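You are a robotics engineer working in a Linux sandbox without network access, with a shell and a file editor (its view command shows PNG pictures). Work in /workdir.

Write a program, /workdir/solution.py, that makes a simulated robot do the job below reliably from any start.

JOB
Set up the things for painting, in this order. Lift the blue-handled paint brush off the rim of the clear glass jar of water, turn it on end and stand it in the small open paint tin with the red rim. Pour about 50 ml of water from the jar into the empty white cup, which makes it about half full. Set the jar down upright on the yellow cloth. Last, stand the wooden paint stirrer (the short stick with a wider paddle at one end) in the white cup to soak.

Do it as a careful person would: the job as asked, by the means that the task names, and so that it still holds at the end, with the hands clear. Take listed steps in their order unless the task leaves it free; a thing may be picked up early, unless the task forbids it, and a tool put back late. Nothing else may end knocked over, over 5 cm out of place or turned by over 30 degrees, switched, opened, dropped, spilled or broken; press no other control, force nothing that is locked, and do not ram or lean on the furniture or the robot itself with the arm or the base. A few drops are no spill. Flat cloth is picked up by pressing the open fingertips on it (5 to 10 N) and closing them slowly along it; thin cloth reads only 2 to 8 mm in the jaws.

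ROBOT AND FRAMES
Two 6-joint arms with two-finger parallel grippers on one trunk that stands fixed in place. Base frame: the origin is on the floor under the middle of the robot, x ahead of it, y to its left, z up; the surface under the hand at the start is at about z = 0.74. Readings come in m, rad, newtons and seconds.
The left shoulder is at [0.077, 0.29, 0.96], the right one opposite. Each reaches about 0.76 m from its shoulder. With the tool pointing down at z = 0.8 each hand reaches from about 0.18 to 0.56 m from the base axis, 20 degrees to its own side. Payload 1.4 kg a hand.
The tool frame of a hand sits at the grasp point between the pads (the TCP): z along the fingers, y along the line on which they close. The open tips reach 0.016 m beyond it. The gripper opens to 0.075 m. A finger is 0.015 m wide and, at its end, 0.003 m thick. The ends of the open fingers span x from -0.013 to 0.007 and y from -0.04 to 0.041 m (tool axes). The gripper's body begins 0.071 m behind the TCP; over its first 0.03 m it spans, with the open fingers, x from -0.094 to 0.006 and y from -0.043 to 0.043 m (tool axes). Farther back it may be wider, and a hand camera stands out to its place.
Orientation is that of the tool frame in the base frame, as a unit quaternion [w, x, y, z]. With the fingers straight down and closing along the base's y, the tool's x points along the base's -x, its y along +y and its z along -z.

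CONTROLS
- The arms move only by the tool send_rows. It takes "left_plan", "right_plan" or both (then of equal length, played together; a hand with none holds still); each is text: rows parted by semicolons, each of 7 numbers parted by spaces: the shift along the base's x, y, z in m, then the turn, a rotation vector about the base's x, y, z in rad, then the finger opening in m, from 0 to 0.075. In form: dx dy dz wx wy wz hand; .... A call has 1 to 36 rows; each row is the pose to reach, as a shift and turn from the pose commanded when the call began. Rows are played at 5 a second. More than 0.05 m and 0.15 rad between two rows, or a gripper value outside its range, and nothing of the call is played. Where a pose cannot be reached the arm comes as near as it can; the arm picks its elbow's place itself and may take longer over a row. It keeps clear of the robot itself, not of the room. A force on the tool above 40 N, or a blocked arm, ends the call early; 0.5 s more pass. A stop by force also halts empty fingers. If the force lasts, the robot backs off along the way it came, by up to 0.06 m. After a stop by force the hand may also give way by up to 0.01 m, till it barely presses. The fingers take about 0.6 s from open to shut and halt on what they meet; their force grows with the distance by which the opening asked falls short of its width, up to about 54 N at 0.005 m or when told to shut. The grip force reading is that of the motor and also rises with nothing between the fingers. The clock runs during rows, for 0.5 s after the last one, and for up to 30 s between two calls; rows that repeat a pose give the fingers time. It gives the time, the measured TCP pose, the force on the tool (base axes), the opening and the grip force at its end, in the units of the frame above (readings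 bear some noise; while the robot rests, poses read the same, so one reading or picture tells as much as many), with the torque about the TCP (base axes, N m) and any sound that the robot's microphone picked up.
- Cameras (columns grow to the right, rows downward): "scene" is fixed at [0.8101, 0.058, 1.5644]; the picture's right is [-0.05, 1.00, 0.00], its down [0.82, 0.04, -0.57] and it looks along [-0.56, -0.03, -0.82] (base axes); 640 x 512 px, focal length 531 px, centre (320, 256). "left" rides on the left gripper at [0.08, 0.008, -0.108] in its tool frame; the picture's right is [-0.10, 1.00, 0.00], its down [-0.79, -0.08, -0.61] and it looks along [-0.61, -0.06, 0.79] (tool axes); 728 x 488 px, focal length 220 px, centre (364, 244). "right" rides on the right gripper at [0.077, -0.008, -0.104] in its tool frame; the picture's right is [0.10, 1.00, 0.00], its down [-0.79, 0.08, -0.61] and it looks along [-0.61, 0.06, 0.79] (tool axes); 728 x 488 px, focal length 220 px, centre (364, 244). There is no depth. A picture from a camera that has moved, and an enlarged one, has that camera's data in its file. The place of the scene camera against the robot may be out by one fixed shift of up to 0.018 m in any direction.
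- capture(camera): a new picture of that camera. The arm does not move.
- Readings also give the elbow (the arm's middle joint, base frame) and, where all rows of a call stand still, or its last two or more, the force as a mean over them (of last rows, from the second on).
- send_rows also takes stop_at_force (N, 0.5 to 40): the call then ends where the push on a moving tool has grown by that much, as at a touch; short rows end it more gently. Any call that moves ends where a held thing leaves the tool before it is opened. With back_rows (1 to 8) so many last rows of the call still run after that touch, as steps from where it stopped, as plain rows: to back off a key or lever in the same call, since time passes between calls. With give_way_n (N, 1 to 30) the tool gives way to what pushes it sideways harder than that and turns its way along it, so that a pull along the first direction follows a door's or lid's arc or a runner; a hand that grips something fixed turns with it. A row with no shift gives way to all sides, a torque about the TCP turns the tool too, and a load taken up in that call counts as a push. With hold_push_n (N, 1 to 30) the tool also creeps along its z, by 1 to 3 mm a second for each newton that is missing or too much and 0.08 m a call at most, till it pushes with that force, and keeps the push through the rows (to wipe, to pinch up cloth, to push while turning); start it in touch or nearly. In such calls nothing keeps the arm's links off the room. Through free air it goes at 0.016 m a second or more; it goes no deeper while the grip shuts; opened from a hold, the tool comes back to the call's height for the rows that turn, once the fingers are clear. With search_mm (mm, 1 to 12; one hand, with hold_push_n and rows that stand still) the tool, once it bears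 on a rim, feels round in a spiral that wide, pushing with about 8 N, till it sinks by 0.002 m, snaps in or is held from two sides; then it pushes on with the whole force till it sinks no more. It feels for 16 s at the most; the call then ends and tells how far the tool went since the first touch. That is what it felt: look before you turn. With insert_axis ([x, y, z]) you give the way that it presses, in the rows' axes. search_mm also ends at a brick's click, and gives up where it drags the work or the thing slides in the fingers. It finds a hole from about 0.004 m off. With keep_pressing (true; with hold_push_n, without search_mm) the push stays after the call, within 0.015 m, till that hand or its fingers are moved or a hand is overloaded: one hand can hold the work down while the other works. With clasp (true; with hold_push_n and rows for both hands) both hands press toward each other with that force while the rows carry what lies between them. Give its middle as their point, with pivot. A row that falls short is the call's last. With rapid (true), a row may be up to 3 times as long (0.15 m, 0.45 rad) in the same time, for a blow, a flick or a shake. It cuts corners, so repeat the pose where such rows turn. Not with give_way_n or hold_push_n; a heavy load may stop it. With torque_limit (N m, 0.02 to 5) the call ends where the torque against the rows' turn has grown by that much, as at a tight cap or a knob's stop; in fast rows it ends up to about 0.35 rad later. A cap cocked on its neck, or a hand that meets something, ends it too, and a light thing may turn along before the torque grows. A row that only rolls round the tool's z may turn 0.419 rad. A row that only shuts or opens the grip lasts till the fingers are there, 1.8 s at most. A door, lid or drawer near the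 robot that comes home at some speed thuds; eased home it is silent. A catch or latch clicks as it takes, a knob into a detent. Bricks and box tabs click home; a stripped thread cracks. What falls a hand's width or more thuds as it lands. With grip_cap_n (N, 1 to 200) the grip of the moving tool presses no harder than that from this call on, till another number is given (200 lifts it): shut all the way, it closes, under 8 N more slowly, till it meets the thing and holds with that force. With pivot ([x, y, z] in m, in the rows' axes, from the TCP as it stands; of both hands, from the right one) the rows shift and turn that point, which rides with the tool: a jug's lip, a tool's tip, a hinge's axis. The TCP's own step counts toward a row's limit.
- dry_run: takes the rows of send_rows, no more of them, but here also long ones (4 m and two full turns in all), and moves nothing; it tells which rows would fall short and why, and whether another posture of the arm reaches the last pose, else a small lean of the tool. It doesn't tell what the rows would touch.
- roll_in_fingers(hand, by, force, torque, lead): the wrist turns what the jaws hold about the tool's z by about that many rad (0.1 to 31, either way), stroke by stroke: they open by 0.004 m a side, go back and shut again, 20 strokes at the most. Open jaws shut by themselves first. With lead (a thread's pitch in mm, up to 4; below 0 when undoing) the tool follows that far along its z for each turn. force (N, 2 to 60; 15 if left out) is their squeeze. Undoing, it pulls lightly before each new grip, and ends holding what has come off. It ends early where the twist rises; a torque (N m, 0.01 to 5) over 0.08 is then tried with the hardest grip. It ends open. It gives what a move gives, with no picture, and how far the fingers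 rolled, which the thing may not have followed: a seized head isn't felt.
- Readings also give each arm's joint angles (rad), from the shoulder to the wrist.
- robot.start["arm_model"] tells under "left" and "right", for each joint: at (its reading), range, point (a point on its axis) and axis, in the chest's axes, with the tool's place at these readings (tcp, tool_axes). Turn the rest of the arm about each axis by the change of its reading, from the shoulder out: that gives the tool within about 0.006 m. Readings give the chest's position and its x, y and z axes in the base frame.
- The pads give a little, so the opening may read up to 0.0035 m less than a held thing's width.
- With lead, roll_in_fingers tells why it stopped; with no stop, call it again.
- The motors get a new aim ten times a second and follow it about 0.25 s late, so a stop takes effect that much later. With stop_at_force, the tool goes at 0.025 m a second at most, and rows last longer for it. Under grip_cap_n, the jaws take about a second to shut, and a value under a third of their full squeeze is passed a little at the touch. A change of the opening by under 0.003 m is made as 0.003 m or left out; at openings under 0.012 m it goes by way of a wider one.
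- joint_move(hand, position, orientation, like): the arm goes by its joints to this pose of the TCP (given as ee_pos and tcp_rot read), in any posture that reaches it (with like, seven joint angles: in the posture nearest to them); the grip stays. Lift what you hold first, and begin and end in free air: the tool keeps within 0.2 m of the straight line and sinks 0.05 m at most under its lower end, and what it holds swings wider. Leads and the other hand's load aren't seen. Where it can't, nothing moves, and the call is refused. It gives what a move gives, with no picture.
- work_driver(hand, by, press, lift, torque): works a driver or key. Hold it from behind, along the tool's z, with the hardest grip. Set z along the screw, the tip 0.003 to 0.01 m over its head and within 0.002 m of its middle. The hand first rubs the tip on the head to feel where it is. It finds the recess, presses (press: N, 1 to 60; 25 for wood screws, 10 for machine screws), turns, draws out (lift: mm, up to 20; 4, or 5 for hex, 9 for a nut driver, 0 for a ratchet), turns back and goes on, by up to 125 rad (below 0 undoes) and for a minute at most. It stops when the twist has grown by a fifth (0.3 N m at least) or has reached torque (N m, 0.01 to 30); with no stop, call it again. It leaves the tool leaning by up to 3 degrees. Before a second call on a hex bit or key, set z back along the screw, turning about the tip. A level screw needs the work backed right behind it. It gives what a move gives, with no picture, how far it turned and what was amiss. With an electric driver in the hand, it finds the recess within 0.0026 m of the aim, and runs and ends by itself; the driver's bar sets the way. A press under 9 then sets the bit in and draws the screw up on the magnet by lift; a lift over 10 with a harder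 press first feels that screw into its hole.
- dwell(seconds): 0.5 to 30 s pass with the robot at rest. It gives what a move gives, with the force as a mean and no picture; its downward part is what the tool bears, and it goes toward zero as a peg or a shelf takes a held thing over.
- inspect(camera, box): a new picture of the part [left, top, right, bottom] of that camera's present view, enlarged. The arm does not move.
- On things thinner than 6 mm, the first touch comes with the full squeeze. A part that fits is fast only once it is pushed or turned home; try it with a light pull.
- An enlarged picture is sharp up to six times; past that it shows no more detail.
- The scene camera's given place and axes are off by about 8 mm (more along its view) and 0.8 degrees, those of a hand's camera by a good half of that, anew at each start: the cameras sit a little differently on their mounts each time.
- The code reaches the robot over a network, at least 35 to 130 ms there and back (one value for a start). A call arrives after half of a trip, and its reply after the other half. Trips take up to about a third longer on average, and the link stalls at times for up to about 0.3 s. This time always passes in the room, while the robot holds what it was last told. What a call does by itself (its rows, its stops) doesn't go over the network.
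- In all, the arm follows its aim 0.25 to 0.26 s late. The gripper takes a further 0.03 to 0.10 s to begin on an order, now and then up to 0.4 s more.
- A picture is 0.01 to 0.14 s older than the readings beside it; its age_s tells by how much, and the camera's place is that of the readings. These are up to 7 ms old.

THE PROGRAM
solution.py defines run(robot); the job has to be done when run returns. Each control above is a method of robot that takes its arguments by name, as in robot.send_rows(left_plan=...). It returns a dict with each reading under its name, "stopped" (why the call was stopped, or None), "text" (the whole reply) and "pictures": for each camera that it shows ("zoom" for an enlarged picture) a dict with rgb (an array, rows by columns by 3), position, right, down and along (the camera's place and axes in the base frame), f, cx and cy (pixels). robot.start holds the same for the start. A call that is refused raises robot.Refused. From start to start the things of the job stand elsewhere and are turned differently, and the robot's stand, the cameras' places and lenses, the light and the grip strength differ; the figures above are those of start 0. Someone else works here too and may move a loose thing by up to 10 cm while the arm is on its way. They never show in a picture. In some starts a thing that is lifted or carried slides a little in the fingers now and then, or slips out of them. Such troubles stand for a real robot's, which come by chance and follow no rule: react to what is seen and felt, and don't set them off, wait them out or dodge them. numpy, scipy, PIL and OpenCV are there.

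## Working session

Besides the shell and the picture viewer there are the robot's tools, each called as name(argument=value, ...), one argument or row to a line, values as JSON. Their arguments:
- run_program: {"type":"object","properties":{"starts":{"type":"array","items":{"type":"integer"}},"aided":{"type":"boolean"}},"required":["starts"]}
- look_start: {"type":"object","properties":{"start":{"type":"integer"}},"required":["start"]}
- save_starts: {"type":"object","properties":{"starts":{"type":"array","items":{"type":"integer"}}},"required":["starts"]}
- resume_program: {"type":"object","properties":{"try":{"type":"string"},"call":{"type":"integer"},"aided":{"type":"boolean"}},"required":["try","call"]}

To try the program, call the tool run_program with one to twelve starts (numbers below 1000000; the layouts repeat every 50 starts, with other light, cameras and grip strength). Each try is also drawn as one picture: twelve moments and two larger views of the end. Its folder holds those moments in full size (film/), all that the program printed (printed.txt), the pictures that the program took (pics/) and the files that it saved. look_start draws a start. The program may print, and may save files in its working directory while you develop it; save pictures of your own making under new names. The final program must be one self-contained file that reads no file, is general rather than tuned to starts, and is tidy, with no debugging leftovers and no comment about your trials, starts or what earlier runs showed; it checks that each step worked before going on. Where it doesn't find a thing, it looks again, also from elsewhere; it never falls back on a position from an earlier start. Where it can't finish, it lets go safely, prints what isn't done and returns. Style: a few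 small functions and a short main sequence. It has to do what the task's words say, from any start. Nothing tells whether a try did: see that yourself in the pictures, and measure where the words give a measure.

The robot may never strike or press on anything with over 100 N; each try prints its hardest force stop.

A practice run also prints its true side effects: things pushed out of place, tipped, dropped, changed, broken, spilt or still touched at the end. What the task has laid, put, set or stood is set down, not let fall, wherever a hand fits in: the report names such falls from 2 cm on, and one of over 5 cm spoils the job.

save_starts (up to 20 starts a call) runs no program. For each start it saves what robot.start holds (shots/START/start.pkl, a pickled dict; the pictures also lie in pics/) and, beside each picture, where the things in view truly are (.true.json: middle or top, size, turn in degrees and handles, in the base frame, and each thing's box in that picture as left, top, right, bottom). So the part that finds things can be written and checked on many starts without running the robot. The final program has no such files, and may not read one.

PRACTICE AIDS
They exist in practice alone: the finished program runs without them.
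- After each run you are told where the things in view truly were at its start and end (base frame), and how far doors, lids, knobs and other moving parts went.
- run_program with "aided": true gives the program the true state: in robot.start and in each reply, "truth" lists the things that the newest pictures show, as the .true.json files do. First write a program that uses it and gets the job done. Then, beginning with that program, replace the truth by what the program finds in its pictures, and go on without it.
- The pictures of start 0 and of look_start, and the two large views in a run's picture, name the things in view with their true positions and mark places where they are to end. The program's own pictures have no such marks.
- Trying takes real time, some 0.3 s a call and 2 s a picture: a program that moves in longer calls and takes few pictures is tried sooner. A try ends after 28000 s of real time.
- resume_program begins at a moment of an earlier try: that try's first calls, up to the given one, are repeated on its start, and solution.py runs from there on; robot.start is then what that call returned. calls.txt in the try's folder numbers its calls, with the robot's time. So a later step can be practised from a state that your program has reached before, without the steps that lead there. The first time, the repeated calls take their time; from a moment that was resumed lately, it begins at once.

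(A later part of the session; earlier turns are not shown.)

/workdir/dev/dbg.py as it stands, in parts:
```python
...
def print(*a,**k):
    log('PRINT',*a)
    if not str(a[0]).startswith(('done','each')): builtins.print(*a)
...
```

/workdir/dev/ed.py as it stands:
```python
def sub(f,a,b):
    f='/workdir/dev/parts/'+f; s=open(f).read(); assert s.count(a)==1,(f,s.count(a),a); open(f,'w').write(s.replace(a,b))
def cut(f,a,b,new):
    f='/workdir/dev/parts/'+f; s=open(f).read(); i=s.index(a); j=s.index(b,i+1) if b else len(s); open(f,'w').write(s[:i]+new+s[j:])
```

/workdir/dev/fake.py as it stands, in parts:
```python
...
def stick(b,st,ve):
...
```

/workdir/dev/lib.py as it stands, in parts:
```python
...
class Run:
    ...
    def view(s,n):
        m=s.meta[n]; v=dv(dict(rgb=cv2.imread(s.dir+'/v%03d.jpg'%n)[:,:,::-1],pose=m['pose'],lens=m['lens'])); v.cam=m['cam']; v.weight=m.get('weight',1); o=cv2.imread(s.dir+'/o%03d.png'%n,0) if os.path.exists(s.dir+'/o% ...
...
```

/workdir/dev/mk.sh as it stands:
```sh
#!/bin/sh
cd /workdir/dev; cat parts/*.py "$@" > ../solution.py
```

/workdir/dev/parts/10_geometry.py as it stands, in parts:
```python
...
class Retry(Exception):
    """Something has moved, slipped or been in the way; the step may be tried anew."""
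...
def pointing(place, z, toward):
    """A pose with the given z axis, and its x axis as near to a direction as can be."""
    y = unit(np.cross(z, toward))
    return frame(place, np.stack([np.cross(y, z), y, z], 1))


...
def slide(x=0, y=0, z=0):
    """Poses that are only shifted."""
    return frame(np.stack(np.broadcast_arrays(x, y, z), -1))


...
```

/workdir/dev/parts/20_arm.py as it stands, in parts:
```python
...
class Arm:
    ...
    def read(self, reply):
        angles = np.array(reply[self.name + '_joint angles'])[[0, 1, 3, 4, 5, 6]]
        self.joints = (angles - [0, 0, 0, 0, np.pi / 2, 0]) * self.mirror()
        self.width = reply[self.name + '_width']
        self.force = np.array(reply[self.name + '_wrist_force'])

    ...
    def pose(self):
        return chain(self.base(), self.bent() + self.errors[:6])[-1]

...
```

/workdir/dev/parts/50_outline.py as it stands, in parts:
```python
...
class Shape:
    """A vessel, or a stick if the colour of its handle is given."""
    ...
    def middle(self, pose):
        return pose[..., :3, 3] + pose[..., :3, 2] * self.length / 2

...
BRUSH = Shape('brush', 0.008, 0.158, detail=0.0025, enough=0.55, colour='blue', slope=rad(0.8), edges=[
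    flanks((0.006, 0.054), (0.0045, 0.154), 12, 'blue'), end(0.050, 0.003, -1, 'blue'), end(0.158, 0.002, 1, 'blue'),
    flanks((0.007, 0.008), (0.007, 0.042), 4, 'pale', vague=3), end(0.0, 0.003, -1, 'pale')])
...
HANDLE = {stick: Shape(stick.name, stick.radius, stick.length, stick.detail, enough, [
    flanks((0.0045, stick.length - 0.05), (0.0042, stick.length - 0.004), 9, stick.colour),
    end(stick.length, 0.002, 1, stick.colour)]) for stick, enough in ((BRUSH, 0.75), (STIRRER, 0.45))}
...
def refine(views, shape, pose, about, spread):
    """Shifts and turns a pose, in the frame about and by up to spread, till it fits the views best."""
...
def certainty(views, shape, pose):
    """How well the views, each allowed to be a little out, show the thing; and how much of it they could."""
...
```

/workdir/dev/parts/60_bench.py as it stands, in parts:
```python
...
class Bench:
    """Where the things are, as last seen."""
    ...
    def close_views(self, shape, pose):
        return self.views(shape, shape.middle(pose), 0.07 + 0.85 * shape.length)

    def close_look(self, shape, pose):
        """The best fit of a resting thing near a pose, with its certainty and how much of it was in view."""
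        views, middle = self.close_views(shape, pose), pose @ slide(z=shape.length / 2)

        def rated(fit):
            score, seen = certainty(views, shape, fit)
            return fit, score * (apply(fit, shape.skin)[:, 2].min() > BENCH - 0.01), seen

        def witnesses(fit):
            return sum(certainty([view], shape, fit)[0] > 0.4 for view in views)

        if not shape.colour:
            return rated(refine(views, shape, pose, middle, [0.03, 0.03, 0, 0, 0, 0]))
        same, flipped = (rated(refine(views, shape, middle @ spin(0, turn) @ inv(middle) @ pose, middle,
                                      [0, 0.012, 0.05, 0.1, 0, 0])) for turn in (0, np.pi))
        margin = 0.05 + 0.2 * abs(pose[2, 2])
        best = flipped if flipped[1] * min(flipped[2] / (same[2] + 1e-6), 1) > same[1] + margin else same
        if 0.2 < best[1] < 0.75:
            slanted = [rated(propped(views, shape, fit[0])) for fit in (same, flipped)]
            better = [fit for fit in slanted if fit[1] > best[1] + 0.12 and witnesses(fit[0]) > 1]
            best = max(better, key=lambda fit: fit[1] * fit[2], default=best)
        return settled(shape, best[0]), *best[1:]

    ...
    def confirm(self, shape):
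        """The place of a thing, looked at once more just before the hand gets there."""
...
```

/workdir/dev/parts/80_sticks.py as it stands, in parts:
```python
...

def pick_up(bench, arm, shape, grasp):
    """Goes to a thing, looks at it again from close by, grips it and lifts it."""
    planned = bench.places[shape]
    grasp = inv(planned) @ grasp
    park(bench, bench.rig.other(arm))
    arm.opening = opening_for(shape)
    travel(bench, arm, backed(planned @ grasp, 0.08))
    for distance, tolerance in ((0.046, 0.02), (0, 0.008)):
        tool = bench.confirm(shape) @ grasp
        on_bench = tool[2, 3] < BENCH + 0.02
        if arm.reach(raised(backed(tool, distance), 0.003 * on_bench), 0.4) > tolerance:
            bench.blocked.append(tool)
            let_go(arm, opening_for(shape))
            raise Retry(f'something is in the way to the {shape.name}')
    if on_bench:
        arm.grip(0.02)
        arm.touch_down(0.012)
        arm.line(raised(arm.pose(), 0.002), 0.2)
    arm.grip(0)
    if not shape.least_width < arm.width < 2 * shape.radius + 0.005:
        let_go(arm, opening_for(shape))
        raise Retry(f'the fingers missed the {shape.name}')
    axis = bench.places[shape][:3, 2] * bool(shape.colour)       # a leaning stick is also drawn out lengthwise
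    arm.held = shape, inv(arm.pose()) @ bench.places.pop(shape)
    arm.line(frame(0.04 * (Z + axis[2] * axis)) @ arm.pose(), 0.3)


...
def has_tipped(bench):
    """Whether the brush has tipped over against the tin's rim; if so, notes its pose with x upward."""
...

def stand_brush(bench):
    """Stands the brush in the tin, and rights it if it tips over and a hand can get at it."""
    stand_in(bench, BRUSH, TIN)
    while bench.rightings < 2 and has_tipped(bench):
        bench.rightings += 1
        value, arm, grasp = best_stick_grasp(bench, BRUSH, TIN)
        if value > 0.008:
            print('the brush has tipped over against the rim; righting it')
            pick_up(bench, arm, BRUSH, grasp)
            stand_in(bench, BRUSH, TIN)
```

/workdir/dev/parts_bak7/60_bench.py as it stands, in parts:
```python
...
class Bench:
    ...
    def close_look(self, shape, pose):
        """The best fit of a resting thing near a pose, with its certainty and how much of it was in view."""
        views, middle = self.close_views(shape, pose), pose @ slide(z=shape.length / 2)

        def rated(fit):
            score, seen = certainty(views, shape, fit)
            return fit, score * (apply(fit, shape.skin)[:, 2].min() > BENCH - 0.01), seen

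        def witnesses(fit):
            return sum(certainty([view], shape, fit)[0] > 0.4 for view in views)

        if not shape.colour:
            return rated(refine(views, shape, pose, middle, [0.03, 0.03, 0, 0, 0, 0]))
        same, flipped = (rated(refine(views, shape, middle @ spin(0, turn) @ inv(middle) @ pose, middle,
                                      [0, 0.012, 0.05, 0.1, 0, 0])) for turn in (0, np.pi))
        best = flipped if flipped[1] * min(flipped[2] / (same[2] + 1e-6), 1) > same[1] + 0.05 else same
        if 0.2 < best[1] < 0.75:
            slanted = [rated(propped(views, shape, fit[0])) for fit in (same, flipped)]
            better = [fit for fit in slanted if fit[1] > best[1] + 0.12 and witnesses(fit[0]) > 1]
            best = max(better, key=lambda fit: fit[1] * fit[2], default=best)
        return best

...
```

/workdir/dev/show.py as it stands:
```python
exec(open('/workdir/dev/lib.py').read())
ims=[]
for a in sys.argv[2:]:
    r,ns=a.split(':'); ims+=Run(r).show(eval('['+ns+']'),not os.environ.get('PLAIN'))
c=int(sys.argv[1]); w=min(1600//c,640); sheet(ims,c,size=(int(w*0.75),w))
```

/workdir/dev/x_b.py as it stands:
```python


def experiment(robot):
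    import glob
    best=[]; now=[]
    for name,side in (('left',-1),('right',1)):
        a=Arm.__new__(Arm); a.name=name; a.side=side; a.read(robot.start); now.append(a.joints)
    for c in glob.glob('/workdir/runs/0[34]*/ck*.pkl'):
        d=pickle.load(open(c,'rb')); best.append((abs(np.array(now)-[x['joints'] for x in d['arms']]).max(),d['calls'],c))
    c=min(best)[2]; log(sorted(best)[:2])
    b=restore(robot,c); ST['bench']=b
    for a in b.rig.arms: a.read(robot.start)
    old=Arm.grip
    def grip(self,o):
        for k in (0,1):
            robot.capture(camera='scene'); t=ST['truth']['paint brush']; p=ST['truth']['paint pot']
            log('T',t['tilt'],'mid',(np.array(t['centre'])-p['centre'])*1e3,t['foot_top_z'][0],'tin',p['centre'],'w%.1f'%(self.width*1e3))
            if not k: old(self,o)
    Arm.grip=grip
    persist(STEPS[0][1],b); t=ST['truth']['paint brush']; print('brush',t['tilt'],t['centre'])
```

resume_program(
  try="036_start87",
  call=155,
  aided=true,
)

```text
start 87: the program ran to its end; ended at 236 s after 26 calls; force stops 0; side effects: none; picture: runs/053_start87/film.png
truly, at the start (base frame, m): paint brush middle [0.52, -0.016, 0.83], turned -45.0 degrees; paint pot middle [0.361, 0.014, 0.763], turned 86.0 degrees; water jar middle [0.52, -0.017, 0.782], turned -45.0 degrees; mixing cup middle [0.593, -0.078, 0.77], turned -70.0 degrees; yellow duster middle [0.648, 0.162, 0.74], its own corners [[0.504, 0.165, 0.741], [0.64, 0.021, 0.741], [0.785, 0.157, 0.742], [0.649, 0.301, 0.741]], 100% lying open; paint stirrer middle [0.604, -0.239, 0.744], turned -100.0 degrees; spare floor panel middle [0.385, 0.315, 0.744], turned -45.0 degrees; loading ramp middle [0.207, 0.458, 0.746], turned -45.0 degrees
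truly, at the end (base frame, m): paint brush middle [0.366, -0.02, 0.807], turned 95.0 degrees; paint pot middle [0.362, 0.018, 0.763], turned 87.0 degrees; water jar middle [0.52, -0.017, 0.782], turned -45.0 degrees; mixing cup middle [0.593, -0.078, 0.77], turned -70.0 degrees; yellow duster middle [0.648, 0.162, 0.74], its own corners [[0.504, 0.165, 0.741], [0.64, 0.021, 0.741], [0.785, 0.157, 0.742], [0.649, 0.301, 0.741]], 100% lying open; paint stirrer middle [0.604, -0.239, 0.744], turned -100.0 degrees; stray screw middle [0.407, 0.202, 0.742], turned 10.0 degrees; model skip middle [0.689, -0.01, 0.763], turned 45.0 degrees; spare floor panel middle [0.385, 0.315, 0.744], turned -45.0 degrees; stray screw middle [0.699, -0.088, 0.742], turned -61.0 degrees; cup of nuts middle [0.771, 0.085, 0.77], turned -45.0 degrees
truly, parts that move: drill switch turns from 0 (shut) to 24 (open) degrees: -0 at the start, -0 to -0 on the way, -0 at the end; drill chuck turns from 0 (shut) to 360 (open) degrees: 0 at the start, 0 to 0 on the way, 0 at the end; drill feed handle slides from 0 (shut) to 30 (open) mm: -0 at the start, -0 to -0 on the way, -0 at the end
the brush has tipped over against the rim; righting it
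the brush is not where it was; trying again
the brush has tipped over against the rim; righting it
the brush is not where it was; trying again
brush 44 [0.366, -0.02, 0.807]
```

```bash
cd /workdir/runs && for d in 05[123]*; do echo $d; head -1 $d/log.txt | cut -c1-80; grep -E "^\S+ (T |PRINT|touch_down|STOPPED|SOUND)" $d/log.txt | cut -c1-110 ; done
```

```text
051_start126
0 [((0.008000000000000007), 161, '/workdir/runs/045_start126/ck161.pkl'), ((0.01
0 PRINT the brush has tipped over against the rim; righting it
238 T 131 mid [7. 34. 43.] 0.742 tin [0.367, 0.103, 0.763] w34.6
240 T 131 mid [6. 34. 43.] 0.742 tin [0.368, 0.103, 0.763] w8.6
261 touch_down #202 (True, ([385.1, 127.6, 747.8]), ([-3.9, -2.4, 1.1])) (25s)
264 touch_down #205 (True, ([385.2, 128.8, 742.7]), ([-2.5, -2.6, 4.1])) (17s)
264 T 90 mid [1. 14. 60.] 0.744 tin [0.371, 0.108, 0.763] w8.6
265 T 90 mid [3. 15. 60.] 0.744 tin [0.371, 0.108, 0.763] w16.8
265 T 90 mid [3. 15. 60.] 0.744 tin [0.371, 0.108, 0.763] w16.8
267 T 90 mid [3. 15. 60.] 0.744 tin [0.371, 0.108, 0.763] w33.6
276 PRINT brush 90 [0.374, 0.123, 0.823]
052_start108
0 [((0.006000000000000005), 172, '/workdir/runs/044_start108/ck172.pkl'), ((0.00
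0 PRINT the brush has tipped over against the rim; righting it
236 PRINT the brush is not where it was; trying again
236 PRINT the brush has tipped over against the rim; righting it
242 PRINT the brush is not where it was; trying again
242 PRINT brush 134 [0.379, 0.231, 0.806]
053_start87
0 [((0.007000000000000117), 155, '/workdir/runs/036_start87/ck155.pkl'), ((0.009
0 PRINT the brush has tipped over against the rim; righting it
224 PRINT the brush is not where it was; trying again
224 PRINT the brush has tipped over against the rim; righting it
231 PRINT the brush is not where it was; trying again
231 PRINT brush 44 [0.366, -0.02, 0.807]
```

```bash
cd /workdir/runs && for d in 05[123]*; do echo $d; grep -E "fit brush|travel" $d/log.txt | cut -c1-125 | head -11 ; done; cd ../dev; python show.py 3 '052*:6,7,8' '053*:6,7,8'
```

```text
051_start126
0 fit brush v3 0.97/2.5 (s97/10 l99/10 r99/5) d [3. -4.8 6.7] 3 tilt 43 err [11.2 6.6 2.6] 131 0.742
230 travel #168 ('right', ([48.2, 38.5, 75.6, 35.5, -20.5, -29.9])) (5s)
230 fit brush v6 0.66/2.9 (s60/10 l67/10 r73/9) d [1.9 0.1 0.4] 1 tilt 42 err [10.5 7.6 2.4] 131 0.742
230 fit brush v6 0.60/2.9 (s52/10 l59/10 r70/9) d [3.4 33.7 37.6] 1 tilt 138 err [14.3 40.9 39.6] 131 0.742
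230 fit brush v6 0.68/2.9 (s67/10 l56/10 r74/9) d [5.2 -9.4 1.4] 6 tilt 46 err [11.7 1.8 0.2] 131 0.742
230 fit brush v6 0.63/2.9 (s53/10 l59/10 r76/9) d [-2.2 -1. -5. ] 3 tilt 136 err [13.5 38. 36.2] 131 0.742
234 fit brush v9 0.66/2.9 (s59/10 l66/10 r73/9) d [1. -0.8 -0.7] 1 tilt 42 err [10.4 7. 1.7] 131 0.742
234 fit brush v9 0.55/3.0 (s51/10 l58/10 r59/10) d [3.4 32.7 36.5] 0 tilt 138 err [13.6 40.4 39. ] 131 0.742
234 fit brush v9 0.67/2.9 (s68/10 l54/10 r70/9) d [4.5 -7.2 3.6] 5 tilt 46 err [11.1 0.9 -0.7] 131 0.742
234 fit brush v9 0.57/3.0 (s51/10 l61/10 r61/10) d [-0.1 1.2 -2. ] 2 tilt 135 err [13.8 39.9 38.3] 131 0.742
247 travel #184 ('right', ([37.1, 28.4, 116.3, -36.3, -50.9, -13.7])) (21s)
052_start108
0 fit brush v3 0.98/3.0 (s99/10 l99/10 r91/10) d [2.4 5.2 4.7] 5 tilt 44 err [-1. 0.9 -0.9] 134 0.745
236 travel #179 ('left', ([-3.9, 18. , 99.3, 65.8, 10. , -63.3])) (5s)
236 fit brush v6 0.55/3.0 (s69/10 l45/10 r42/10) d [4.3 1.9 -4.3] 2 tilt 42 err [0.7 2.7 -6.7] 134 0.745
236 fit brush v6 0.72/2.3 (s79/8 l66/9 r70/7) d [-20.6 -28.3 38.8] 1 tilt 138 err [-21.1 -29.5 36.5] 134 0.745
236 fit brush v6 0.71/3.0 (s83/10 l68/10 r39/10) d [0.4 -0.6 -0.1] 1 tilt 49 err [-0.1 4.4 1.1] 134 0.745
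236 fit brush v6 0.79/2.4 (s89/8 l72/9 r65/8) d [0.1 0.5 0.5] 1 tilt 132 err [-20.1 -27.5 34.7] 134 0.745
236 fit brush v12 0.98/3.0 (s98/10 l99/10 r90/10) d [1.5 -4. 3.2] 1 tilt 44 err [-1.1 -1.6 -1.8] 134 0.745
242 travel #189 ('left', ([-4.2, 17.1, 100.5, 65.5, 10.3, -63.4])) (2s)
242 fit brush v15 0.57/3.0 (s67/10 l50/10 r43/10) d [2.9 -1.9 0. ] 2 tilt 42 err [-1.9 -2.4 -2.9] 134 0.745
242 fit brush v15 0.71/2.3 (s80/7 l65/9 r63/7) d [-19.3 -27.7 37.5] 1 tilt 138 err [-21.1 -30.2 34.6] 134 0.745
242 fit brush v15 0.70/3.0 (s81/10 l67/10 r39/10) d [2.1 -0.7 1.7] 1 tilt 50 err [-0. 4.1 0.5] 134 0.745
053_start87
0 fit brush v3 0.95/3.0 (s94/10 l96/10 r97/10) d [-4.4 -8.1 4.1] 2 tilt 43 err [-7.8 -2.5 -1.4] 44 0.748
224 travel #162 ('left', ([-45.9, 32.4, 75.7, 54.6, 15.3, 39.3])) (6s)
224 fit brush v6 0.50/3.0 (s40/10 l64/10 r32/10) d [0.4 0.2 -0.2] 0 tilt 42 err [-4.8 -2.9 -2.5] 44 0.748
224 fit brush v6 0.58/2.8 (s51/10 l72/8 r39/10) d [ 4. -33.1 37. ] 0 tilt 138 err [-1.5 -36.2 34.8] 44 0.748
224 fit brush v6 0.74/2.9 (s75/10 l79/9 r56/10) d [2.1 0.8 2. ] 3 tilt 49 err [-3.5 4.5 0.1] 44 0.748
224 fit brush v6 0.74/2.8 (s69/10 l84/8 r61/10) d [-0.2 0.1 0.1] 1 tilt 132 err [-1.6 -32.7 33. ] 44 0.748
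224 fit brush v12 0.96/3.0 (s94/10 l97/10 r98/10) d [-3.3 -4.7 4.6] 2 tilt 44 err [-6.1 -0. -1.6] 44 0.748
231 travel #172 ('left', ([-45.5, 32.2, 77.3, 53.7, 15.6, 38.7])) (4s)
231 fit brush v15 0.50/3.0 (s41/10 l64/10 r33/10) d [-1.1 -0.3 0.2] 1 tilt 42 err [-4.8 -1.4 -2.7] 44 0.748
231 fit brush v15 0.59/2.8 (s52/10 l72/8 r40/10) d [ 2.9 -34.6 38.6] 0 tilt 138 err [-1.3 -35.8 35.7] 44 0.748
231 fit brush v15 0.75/2.9 (s74/10 l81/9 r55/10) d [2.5 3.2 3.9] 4 tilt 50 err [-3.4 4.7 0.1] 44 0.748
```

View /workdir/dev/m0.png

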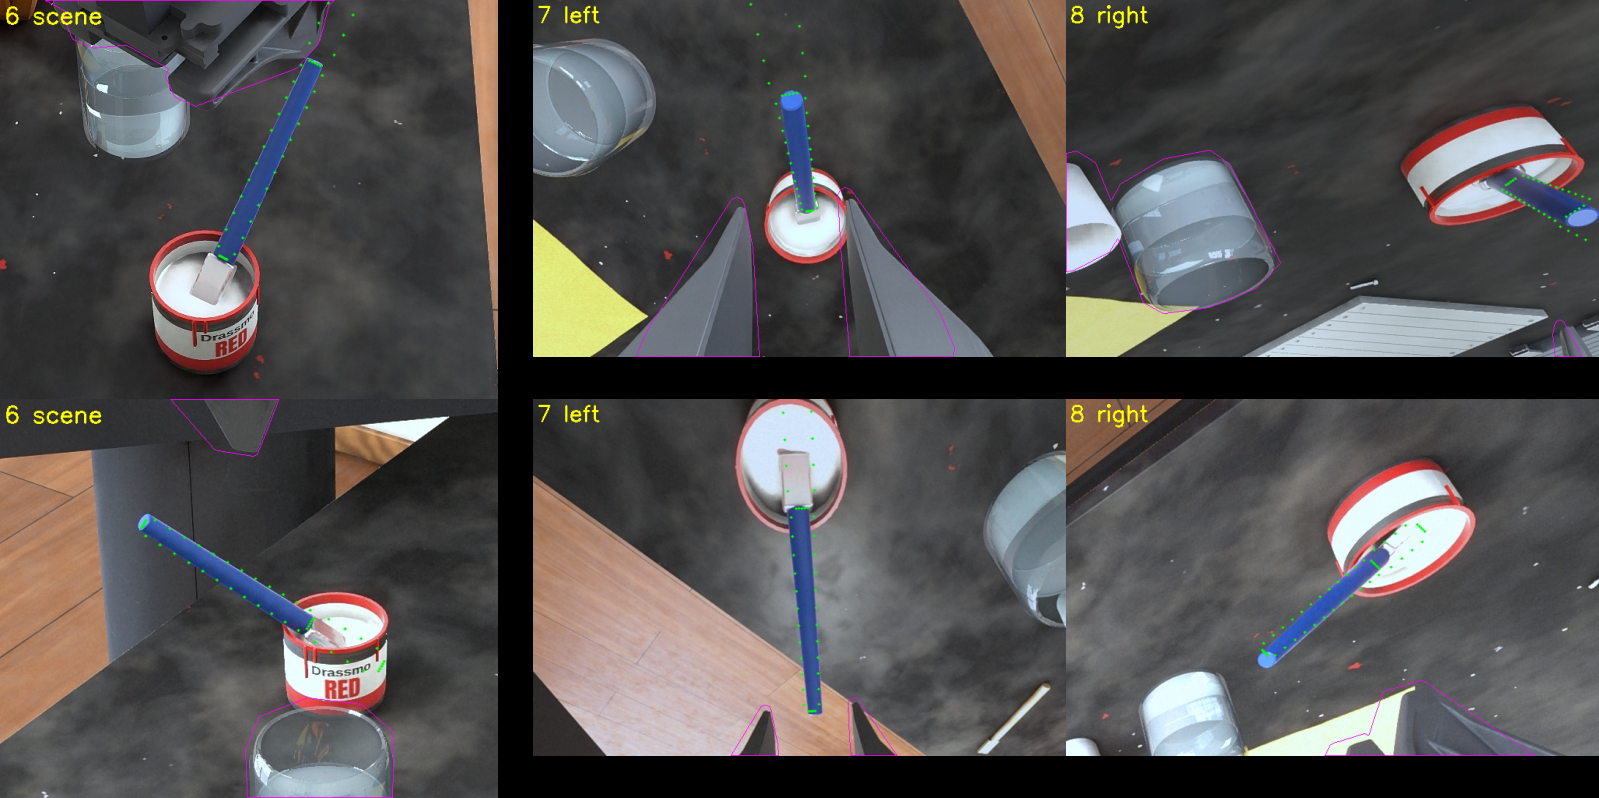

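```bash
cd /workdir/dev && cat > z5.py <<'E'
exec(open('/workdir/dev/lib.py').read())
BLUE=Shape('brush',BRUSH.radius,BRUSH.length,BRUSH.detail,0.6,BRUSH.edges[:3])
for r in ['045_start125','045_start126','045_start130','042_start108','042_start120','038_start117','037_start59','036_start89','036_start87','035_start84','050*','051*','052*','053*']:
    R=Run(r); F=[f for f in R.fits if f['shape']=='brush' and f.get('truth') and f['truth']['foot_top_z'][0]<0.75 and abs(f['truth']['tilt']-90)>20]
    seen=set(); p=None
    for f in F:
        if f['views'][0] in seen: continue
        seen.add(f['views'][0]); V=[R.view(n) for n in f['views']]; p=pointing(f['pose'][:3,3],f['pose'][:3,2],Z) if p is None else p; l0=np.degrees(np.arccos(p[2,2]))
        p=refine(V,BLUE,p,p@slide(z=0.1),[0.008,0.008,0.008,0.08,0.08,0]); t=f['truth']
        print(r,f['views'],'%.2f'%certainty(V,BLUE,p)[0],'lean %.1f -> %.1f'%(l0,np.degrees(np.arccos(p[2,2]))),'true',abs(t['tilt']-90),'err',(BRUSH.middle(p)-t['centre'])*1e3)
        if len(seen)>2: break
E
python z5.py
```

```text
045_start125 [109, 110, 111] 0.90 lean 41.1 -> 42.5 true 41 err [-3.76 -0.77 -2.38]
045_start125 [204, 205, 206] 0.91 lean 42.5 -> 42.6 true 41 err [-1.58 -0.46 -0.66]
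045_start126 [110, 111, 112] 0.83 lean 41.8 -> 42.5 true 41 err [ 7.19  4.27 -2.14]
045_start126 [206, 207, 208] 0.79 lean 42.5 -> 45.2 true 41 err [10.63  0.85 -2.57]
045_start130 [112, 113, 114] 0.92 lean 41.3 -> 41.7 true 42 err [-10.4    1.97  -0.41]
045_start130 [205, 206, 207] 0.94 lean 41.7 -> 42.5 true 42 err [-11.53   0.2    0.61]
042_start108 [106, 107, 108] 0.91 lean 39.4 -> 45.0 true 44 err [-1.08  6.17  2.41]
042_start108 [202, 203, 204] 0.93 lean 45.0 -> 49.1 true 44 err [-0.7   5.44  3.32]
042_start120 [99, 100] 0.91 lean 42.9 -> 42.0 true 42 err [-7.75  3.94  0.23]
042_start120 [212, 213] 0.91 lean 42.0 -> 41.9 true 42 err [-8.79  5.77 -0.81]
038_start117 [109, 110, 111] 0.85 lean 40.8 -> 41.8 true 42 err [-1.35 -1.37 -1.9 ]
038_start117 [199, 200, 201] 0.87 lean 41.8 -> 44.3 true 42 err [ 3.2  -5.08 -2.73]
037_start59 [102, 103] 0.90 lean 41.9 -> 42.7 true 41 err [-5.35  0.87 -2.25]
037_start59 [195, 196] 0.90 lean 42.7 -> 43.0 true 41 err [-9.44  2.93 -5.25]
036_start89 [102, 103] 0.95 lean 43.2 -> 47.5 true 44 err [1.34 0.59 1.66]
036_start89 [196, 197] 0.96 lean 47.5 -> 45.8 true 44 err [1.89 1.1  4.33]
036_start87 [111, 112, 113] 0.94 lean 44.5 -> 47.8 true 46 err [-5.39  4.3  -2.05]
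036_start87 [205, 206, 207] 0.94 lean 47.8 -> 47.5 true 46 err [-0.91  3.18  0.25]
035_start84 [99, 100] 0.88 lean 40.0 -> 41.5 true 42 err [-6.42  4.09 -4.19]
035_start84 [193, 194] 0.87 lean 41.5 -> 40.9 true 42 err [-3.51 -4.96  2.87]
050* [3, 4, 5] 0.90 lean 40.2 -> 43.2 true 41 err [-2.84 -0.64 -0.96]
050* [6, 7] 0.90 lean 43.2 -> 45.0 true 41 err [-1.   -0.86  1.02]
050* [8, 9] 0.87 lean 45.0 -> 44.9 true 41 err [-0.5  -0.55  1.24]
051* [3, 4, 5] 0.81 lean 42.9 -> 44.4 true 41 err [10.08  2.07 -1.75]
051* [6, 7, 8] 0.86 lean 44.4 -> 44.1 true 41 err [10.59  3.85  0.19]
051* [9, 10, 11] 0.86 lean 44.1 -> 43.6 true 41 err [ 9.76  3.6  -0.83]
052* [3, 4, 5] 0.94 lean 44.4 -> 48.0 true 44 err [-1.29  5.42  2.16]
052* [6, 7, 8] 0.93 lean 48.0 -> 49.9 true 44 err [-0.32  4.12  1.  ]
052* [12, 13, 14] 0.92 lean 49.9 -> 49.5 true 44 err [-0.53  4.34  1.46]
053* [3, 4, 5] 0.94 lean 43.4 -> 47.6 true 46 err [-5.53  4.7  -1.8 ]
053* [6, 7, 8] 0.95 lean 47.6 -> 47.6 true 46 err [-3.88  4.19 -0.56]
053* [12, 13, 14] 0.95 lean 47.6 -> 47.8 true 46 err [-4.    4.24 -0.6 ]
```

```bash
cd /workdir/dev && python - <<'E'
from ed import *
sub('60_bench.py',"""margin = 0.05 + 0.2 * abs(pose[2, 2])
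        best = flipped if flipped[1] * min(flipped[2] / (same[2] + 1e-6), 1) > same[1] + margin else same""","best = flipped if flipped[1] * min(flipped[2] / (same[2] + 1e-6), 1) > same[1] + 0.05 else same")
sub('80_sticks.py',"def pick_up(bench, arm, shape, grasp):","def pick_up(bench, arm, shape, grasp, confirm=Bench.confirm):")
sub('80_sticks.py',"tool = bench.confirm(shape) @ grasp","tool = confirm(bench, shape) @ grasp")
sub('80_sticks.py',"def stand_brush(bench):",'''def confirm_tipped(bench, stick):
    """Looks once more at the brush as it leans in the tin, where paint hides all of it but the handle."""
    last, handle = bench.places[stick], HANDLE[stick]
    views = bench.close_views(stick, last)
    bench.places[stick] = refine(views, handle, last, last @ slide(z=0.13), [0.008, 0.008, 0.008, 0.08, 0.08, 0])
    if certainty(views, handle, bench.places[stick])[0] < handle.enough or not has_tipped(bench):
        raise Retry(f'the {stick.name} is not where it was')
    return bench.places[stick]


def stand_brush(bench):''')
sub('80_sticks.py',"pick_up(bench, arm, BRUSH, grasp)","pick_up(bench, arm, BRUSH, grasp, confirm_tipped)")
s=open('x_b.py').read().replace("glob.glob('/workdir/runs/0[34]*/ck*.pkl')","[c for r in ('036_start87/ck155','042_start108/ck153','045_start130/ck155','045_start126/ck161','042_start120/ck146') for c in glob.glob(f'/workdir/runs/{r}.pkl')]")
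open('x_b.py','w').write(s)
E
./mk.sh dbg.py x_b.py
```

```text
(no output)
```

resume_program(
  try="042_start108",
  call=153,
  aided=true,
)

```text
start 108: the program ran to its end; ended at 365 s after 111 calls; force stops 0; side effects: none; picture: runs/054_start108/film.png
truly, at the start (base frame, m): paint brush middle [0.456, 0.121, 0.83], turned -90.0 degrees; paint pot middle [0.393, 0.256, 0.763], turned -140.0 degrees; water jar middle [0.455, 0.12, 0.782], turned -90.0 degrees; mixing cup middle [0.459, 0.035, 0.77], turned 131.0 degrees; yellow duster middle [0.673, 0.156, 0.74], its own corners [[0.573, 0.26, 0.741], [0.567, 0.062, 0.741], [0.766, 0.056, 0.742], [0.772, 0.253, 0.741]], 100% lying open; paint stirrer middle [0.373, -0.167, 0.744], turned -19.0 degrees; model skip middle [0.58, 0.005, 0.763], turned 0.0 degrees; spare wheel middle [0.57, -0.245, 0.751], turned -90.0 degrees
truly, at the end (base frame, m): paint brush middle [0.405, 0.276, 0.823], turned 30.0 degrees; paint pot middle [0.397, 0.263, 0.763], turned -140.0 degrees; water jar middle [0.455, 0.12, 0.782], turned -90.0 degrees; mixing cup middle [0.459, 0.035, 0.77], turned 131.0 degrees; yellow duster middle [0.673, 0.156, 0.74], its own corners [[0.573, 0.26, 0.741], [0.567, 0.062, 0.741], [0.766, 0.056, 0.742], [0.772, 0.253, 0.741]], 100% lying open; paint stirrer middle [0.373, -0.167, 0.744], turned -19.0 degrees; near cab door middle [0.275, -0.545, 0.899], turned to 0.0 degrees (shut 0.0, open 80.0); far cab door middle [0.449, -0.545, 0.899], turned to 0.0 degrees (shut 0.0, open 80.0); model truck middle [0.362, -0.757, 0.885], turned -90.0 degrees; truck front wheels middle [0.362, -0.565, 0.783], turned to -0.0 degrees (shut 0.0, open 360.0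); stray screw middle [0.53, 0.355, 0.742], turned -35.0 degrees
truly, parts that move: near cab door turns from 0 (shut) to 80 (open) degrees: 0 at the start, 0 to 0 on the way, 0 at the end; far cab door turns from 0 (shut) to 80 (open) degrees: 0 at the start, 0 to 0 on the way, 0 at the end; truck front wheels turns from 0 (shut) to 360 (open) degrees: -0 at the start, -0 to -0 on the way, -0 at the end
the brush has tipped over against the rim; righting it
the brush does not sit well in the fingers; trying again
the left arm was held up (it fell short); trying again
brush 90 [0.405, 0.276, 0.823]
```

resume_program(
  try="036_start87",
  call=155,
  aided=true,
)

```text
start 87: the program ran to its end; ended at 276 s after 60 calls; force stops 0; side effects: none; picture: runs/055_start87/film.png
truly, at the start (base frame, m): paint brush middle [0.52, -0.016, 0.83], turned -45.0 degrees; paint pot middle [0.361, 0.014, 0.763], turned 86.0 degrees; water jar middle [0.52, -0.017, 0.782], turned -45.0 degrees; mixing cup middle [0.593, -0.078, 0.77], turned -70.0 degrees; yellow duster middle [0.648, 0.162, 0.74], its own corners [[0.504, 0.165, 0.741], [0.64, 0.021, 0.741], [0.785, 0.157, 0.742], [0.649, 0.301, 0.741]], 100% lying open; paint stirrer middle [0.604, -0.239, 0.744], turned -100.0 degrees; spare floor panel middle [0.385, 0.315, 0.744], turned -45.0 degrees; loading ramp middle [0.207, 0.458, 0.746], turned -45.0 degrees
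truly, at the end (base frame, m): paint brush middle [0.353, -0.001, 0.823], turned 65.0 degrees; paint pot middle [0.362, 0.018, 0.763], turned 88.0 degrees; water jar middle [0.52, -0.017, 0.782], turned -45.0 degrees; mixing cup middle [0.593, -0.078, 0.77], turned -70.0 degrees; yellow duster middle [0.648, 0.162, 0.74], its own corners [[0.504, 0.165, 0.741], [0.64, 0.021, 0.741], [0.785, 0.157, 0.742], [0.649, 0.301, 0.741]], 100% lying open; paint stirrer middle [0.604, -0.239, 0.744], turned -100.0 degrees; stray screw middle [0.262, 0.323, 0.742], turned -66.0 degrees; spare floor panel middle [0.385, 0.315, 0.744], turned -45.0 degrees; loading ramp middle [0.207, 0.458, 0.746], turned -45.0 degrees; plywood bracket blank middle [0.332, 0.481, 0.742], turned -58.0 degrees; stray screw middle [0.407, 0.202, 0.742], turned 10.0 degrees; sanding block middle [0.435, 0.456, 0.753], turned 43.0 degrees; red bracket blank middle [0.307, 0.559, 0.742], turned -21.0 degrees; white bracket blank middle [0.23, 0.583, 0.742], turned -45.0 degrees; drill switch middle [0.418, 0.552, 0.754], turned to -0.0 degrees (shut 0.0, open 24.0); drill chuck middle [0.437, 0.649, 0.861], turned to 0.0 degrees (shut 0.0, open 360.0)
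truly, parts that move: drill switch turns from 0 (shut) to 24 (open) degrees: -0 at the start, -0 to -0 on the way, -0 at the end; drill chuck turns from 0 (shut) to 360 (open) degrees: 0 at the start, 0 to 0 on the way, 0 at the end; drill feed handle slides from 0 (shut) to 30 (open) mm: -0 at the start, -0 to -0 on the way, -0 at the end
the brush has tipped over against the rim; righting it
brush 85 [0.353, -0.001, 0.823]
```

resume_program(
  try="045_start130",
  call=155,
  aided=true,
)

```text
start 130: the program ran to its end; ended at 270 s after 61 calls; force stops 0; side effects: none; picture: runs/056_start130/film.png
truly, at the start (base frame, m): paint brush middle [0.456, 0.071, 0.83], turned -90.0 degrees; paint pot middle [0.449, 0.224, 0.763], turned -157.0 degrees; water jar middle [0.455, 0.07, 0.782], turned -90.0 degrees; mixing cup middle [0.47, -0.12, 0.77], turned -176.0 degrees; yellow duster middle [0.673, 0.106, 0.74], its own corners [[0.573, 0.21, 0.741], [0.567, 0.012, 0.741], [0.766, 0.006, 0.742], [0.772, 0.203, 0.741]], 100% lying open; paint stirrer middle [0.319, -0.163, 0.744], turned 169.0 degrees; stray screw middle [0.532, -0.107, 0.742], turned -106.0 degrees; model skip middle [0.58, -0.045, 0.763], turned 0.0 degrees; spare wheel middle [0.57, -0.295, 0.751], turned -90.0 degrees; model timber middle [0.635, -0.188, 0.747], turned -85.0 degrees; model timber middle [0.65, -0.21, 0.747], turned -86.0 degrees; model timber middle [0.66, -0.125, 0.747], turned -104.0 degrees
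truly, at the end (base frame, m): paint brush middle [0.454, 0.2, 0.823], turned -76.0 degrees; paint pot middle [0.45, 0.216, 0.763], turned -154.0 degrees; water jar middle [0.455, 0.07, 0.782], turned -90.0 degrees; mixing cup middle [0.47, -0.12, 0.77], turned -176.0 degrees; yellow duster middle [0.673, 0.106, 0.74], its own corners [[0.573, 0.21, 0.741], [0.567, 0.012, 0.741], [0.766, 0.006, 0.742], [0.772, 0.203, 0.741]], 100% lying open; paint stirrer middle [0.319, -0.163, 0.744], turned 169.0 degrees; near cab door middle [0.275, -0.595, 0.899], turned to 0.0 degrees (shut 0.0, open 80.0); far cab door middle [0.449, -0.595, 0.899], turned to 0.0 degrees (shut 0.0, open 80.0); model truck middle [0.362, -0.807, 0.885], turned -90.0 degrees; stray screw middle [0.53, 0.305, 0.742], turned -35.0 degrees; truck front wheels middle [0.362, -0.615, 0.783], turned to -0.0 degrees (shut 0.0, open 360.0)
truly, parts that move: far cab door turns from 0 (shut) to 80 (open) degrees: 0 at the start, 0 to 0 on the way, 0 at the end; truck front wheels turns from 0 (shut) to 360 (open) degrees: -0 at the start, -0 to -0 on the way, -0 at the end; near cab door turns from 0 (shut) to 80 (open) degrees: 0 at the start, 0 to 0 on the way, 0 at the end
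the brush has tipped over against the rim; righting it
brush 90 [0.454, 0.2, 0.823]
```

```bash
cd /workdir/runs && for d in 05[456]*; do echo $d; head -1 $d/log.txt | cut -c1-80; grep -E "^\S+ (T |PRINT|touch_down|STOPPED|SOUND)" $d/log.txt | cut -c1-110 ; done
```

```text
054_start108
0 [((0.01100000000000012), 153, '/workdir/runs/042_start108/ck153.pkl'), ((0.018
0 PRINT the brush has tipped over against the rim; righting it
244 T 134 mid [-20. -29. 43.] 0.745 tin [0.399, 0.26, 0.763] w33.6
247 T 131 mid [-21. -27. 43.] 0.742 tin [0.397, 0.262, 0.763] w8.4
261 PRINT the brush does not sit well in the fingers; trying again
288 touch_down #192 (True, ([522.6, 160.8, 778.4]), ([-7.2, 2.2, 16.6])) (4s)
291 touch_down #194 (True, ([522.9, 161.7, 778.6]), ([-8.4, 1.8, 18.5])) (6s)
291 T 165 mid [109. -25. 3.] 0.751 tin [0.397, 0.262, 0.763] w8.4
292 T 166 mid [109. -23. -18.] 0.736 tin [0.397, 0.262, 0.763] w16.8
292 T 166 mid [109. -23. -18.] 0.736 tin [0.397, 0.262, 0.763] w16.8
294 T 166 mid [109. -23. -18.] 0.736 tin [0.397, 0.262, 0.763] w33.9
296 PRINT the left arm was held up (it fell short); trying again
311 T 166 mid [109. -23. -18.] 0.736 tin [0.397, 0.262, 0.763] w33.6
313 T 166 mid [109. -23. -18.] 0.736 tin [0.397, 0.262, 0.763] w19.9
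318 touch_down #224 (True, ([497.3, 276.7, 757.1]), ([-0.5, 0.4, 4.4])) (6s)
319 T 166 mid [109. -23. -18.] 0.736 tin [0.397, 0.262, 0.763] w19.9
321 T 166 mid [109. -23. -17.] 0.737 tin [0.397, 0.262, 0.763] w8.8
349 touch_down #250 (True, ([405.7, 280.8, 743.9]), ([-0.3, 0.9, 3.6])) (32s)
349 T 90 mid [9. 12. 60.] 0.744 tin [0.397, 0.263, 0.763] w8.8
351 T 90 mid [8. 13. 60.] 0.744 tin [0.397, 0.263, 0.763] w16.8
351 T 90 mid [8. 13. 60.] 0.744 tin [0.397, 0.263, 0.763] w16.8
353 T 90 mid [8. 13. 60.] 0.744 tin [0.397, 0.263, 0.763] w33.9
363 PRINT brush 90 [0.405, 0.276, 0.823]
055_start87
0 [((0.007000000000000117), 155, '/workdir/runs/036_start87/ck155.pkl'), ((0.018
0 PRINT the brush has tipped over against the rim; righting it
231 T 44 mid [ 4. -38. 44.] 0.748 tin [0.362, 0.018, 0.763] w34.3
234 T 44 mid [ 5. -38. 44.] 0.748 tin [0.362, 0.018, 0.763] w8.5
261 touch_down #201 (True, ([349.4, 0.8, 742.1]), ([0.6, 0.8, 3. ])) (50s)
261 T 86 mid [-8. -20. 60.] 0.744 tin [0.362, 0.018, 0.763] w8.7
263 T 85 mid [-9. -19. 60.] 0.744 tin [0.362, 0.018, 0.763] w16.8
263 T 85 mid [-9. -19. 60.] 0.744 tin [0.362, 0.018, 0.763] w16.8
265 T 85 mid [-9. -19. 60.] 0.744 tin [0.362, 0.018, 0.763] w33.8
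274 PRINT brush 85 [0.353, -0.001, 0.823]
056_start130
0 [((0.009000000000000119), 155, '/workdir/runs/045_start130/ck155.pkl'), ((0.01
0 PRINT the brush has tipped over against the rim; righting it
218 T 132 mid [-9. 33. 42.] 0.742 tin [0.45, 0.217, 0.763] w34.3
220 T 131 mid [-10. 32. 43.] 0.742 tin [0.449, 0.217, 0.763] w8.5
256 touch_down #202 (True, ([443.8, 197.1, 742.8]), ([-6.1, -1.7, 4.7])) (32s)
256 T 89 mid [ 3. -15. 60.] 0.744 tin [0.45, 0.216, 0.763] w8.5
258 T 90 mid [ 4. -16. 60.] 0.744 tin [0.45, 0.216, 0.763] w16.7
258 T 90 mid [ 4. -16. 60.] 0.744 tin [0.45, 0.216, 0.763] w16.7
259 T 90 mid [ 4. -16. 60.] 0.744 tin [0.45, 0.216, 0.763] w34.3
269 PRINT brush 90 [0.454, 0.2, 0.823]
```

```bash
cd /workdir/runs && grep -vE "fit tin" 054*/log.txt | sed -E 's/\(\([0-9.e-]*\),//' | cut -c1-140 | sed -n 10,36p; cd ../dev; python - <<'E'
exec(open('/workdir/dev/lib.py').read())
R=Run('054*'); print([(f['views'],f['shape']) for f in R.fits if f['spread'][1]==0.001][::4])
E
```

```text
244 T 134 mid [-20. -29. 43.] 0.745 tin [0.399, 0.26, 0.763] w33.6
247 grip #173 w8.4 (13s)
247 T 131 mid [-21. -27. 43.] 0.742 tin [0.397, 0.262, 0.763] w8.4
250 CHECKPOINT holding brush 175 208MB
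250 pick_up #175 None (60s)
261 travel #180 ('left', ([-30.5, 27. , 101.4, 68.1, -44. , 64.2])) (75s)
261 fit brush v15 0.30/0.9 (s42/7 l1/3) d [2.2 3.1 0. ] 0 tilt 1 err [-5.6 5.3 0.3] 74 0.816
261 fit brush v15 0.34/1.3 (s59/7 l3/6) d [4.8 19.6 7. ] 0 tilt 1 err [-3. 21.8 7.3] 74 0.816
261 fit brush v15 0.48/1.1 (s72/7 l3/4) d [7.8 25. 4.3] 8 tilt 7 err [-2.8 16.8 4.1] 74 0.816
261 fit brush v15 0.44/1.1 (s72/7 l1/4) d [7.5 32.8 12.8] 9 tilt 8 err [-3.5 22.9 12.3] 74 0.816
261 PRINT the brush does not sit well in the fingers; trying again
281 travel #185 ('left', ([9.4, 40.4, 99.1, 33.3, 42.8, 79.4])) (113s)
281 fit brush v17 0.22/0.8 (s1/1 l27/2 r42/4) d [-1.5 0.5 2.7] 0 tilt 91 err [-7.1 2.8 5.5] 158 0.753
281 fit brush v17 0.27/0.7 (s1/0 l24/2 r38/5) d [-1.1 7.8 3.2] 0 tilt 91 err [-6.8 10.1 5.9] 158 0.753
281 fit brush v17 0.52/0.6 (s0/0 l52/4 r77/2) d [2.3 -5. -1.8] 7 tilt 83 err [-3.3 -3.3 10.8] 158 0.753
281 fit brush v17 0.44/0.7 (s0/0 l41/4 r60/3) d [ 5.5 -18.4 -4.3] 7 tilt 83 err [-0.1 -16.7 8.6] 158 0.753
286 reach #190  'left', ([-5.5, 1.4, -15.9]), 'w8.4', ([-5.4, 1.7, 15.4])) (13s)
288 touch_down #192 (True, ([522.6, 160.8, 778.4]), ([-7.2, 2.2, 16.6])) (4s)
291 touch_down #194 (True, ([522.9, 161.7, 778.6]), ([-8.4, 1.8, 18.5])) (6s)
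291 T 165 mid [109. -25. 3.] 0.751 tin [0.397, 0.262, 0.763] w8.4
292 grip #196 w16.8 (3s)
292 T 166 mid [109. -23. -18.] 0.736 tin [0.397, 0.262, 0.763] w16.8
292 T 166 mid [109. -23. -18.] 0.736 tin [0.397, 0.262, 0.763] w16.8
294 grip #199 w33.9 (2s)
294 T 166 mid [109. -23. -18.] 0.736 tin [0.397, 0.262, 0.763] w33.9
296 SHORT left from [13.6 48.6 97.3 26.1 54.2 82.3] mid [19.3 45. 94.4 39.5 54.5 91.1] want [21.2 44.2 92.9 44.1 54.5 94.1] got [20.8 46.8 9
296 PRINT the left arm was held up (it fell short); trying again
[([15, 16], 'brush'), ([17, 18, 19], 'brush'), ([32, 33], 'brush'), ([37, 38], 'brush')]
```

```bash
cd /workdir/dev; python show.py 3 '054*:12,13,14,15,16,18'; sed -n 1,10p ../runs/054*/log.txt | cut -c1-150; grep -n "" ../runs/054*/calls.txt | sed -n 168,182p | cut -c1-160
```

```text
0 [((0.01100000000000012), 153, '/workdir/runs/042_start108/ck153.pkl'), ((0.01899999999999999), 155, '/workdir/runs/045_start130/ck155.pkl')]
0 fit tin v0 0.98/2.3 (s98/8 l95/7 r99/8) d [-0. 0. 0.] 0 tilt 0 err [-0.6 3.4 -0.5] 0 0.74
0 fit brush v3 0.98/3.0 (s99/10 l99/10 r91/10) d [2. 5.6 4.7] 5 tilt 44 err [-1.1 1. -0.9] 134 0.745
0 best_stick_grasp #159 ((0.025), 'left', ([-5.6, 23. , 111.6, 48.3, 10.5, -65.1])) (0s)
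0 PRINT the brush has tipped over against the rim; righting it
236 travel #160 ('left', ([-4.1, 17.6, 99.6, 65.8, 9.9, -63.4])) (8s)
236 fit brush v6 0.97/3.0 (s98/10 l99/10 r88/10) d [6.3 1.4 6. ] 4 tilt 46 err [0.1 -0.4 0.1] 134 0.745
239 reach #165 ((0.0012642940166661528), 'left', ([0.4, -0.5, 1.1]), 'w33.6', ([0.6, 0.5, 1.3])) (4s)
239 fit brush v9 0.95/2.4 (s98/4 l99/10 r76/10) d [1.7 7.9 -0.8] 4 tilt 46 err [-1. 2. -6.6] 134 0.745
244 reach #171 ((0.006548960993457466), 'left', ([6. , -0.9, 2.5]), 'w33.6', ([-4.4, 0.4, 0.8])) (7s)
168:168 239.8 s inspect
169:169 242.1 s send_rows
170:170 243.2 s send_rows
171:171 244.3 s send_rows
172:172 244.5 s capture
173:173 246.9 s send_rows
174:174 247.1 s capture
175:175 249.8 s send_rows
176:176 249.9 s inspect
177:177 250.0 s inspect
178:178 250.4 s inspect
179:179 256.4 s send_rows
180:180 261.4 s send_rows
181:181 261.6 s inspect
182:182 261.8 s inspect
```

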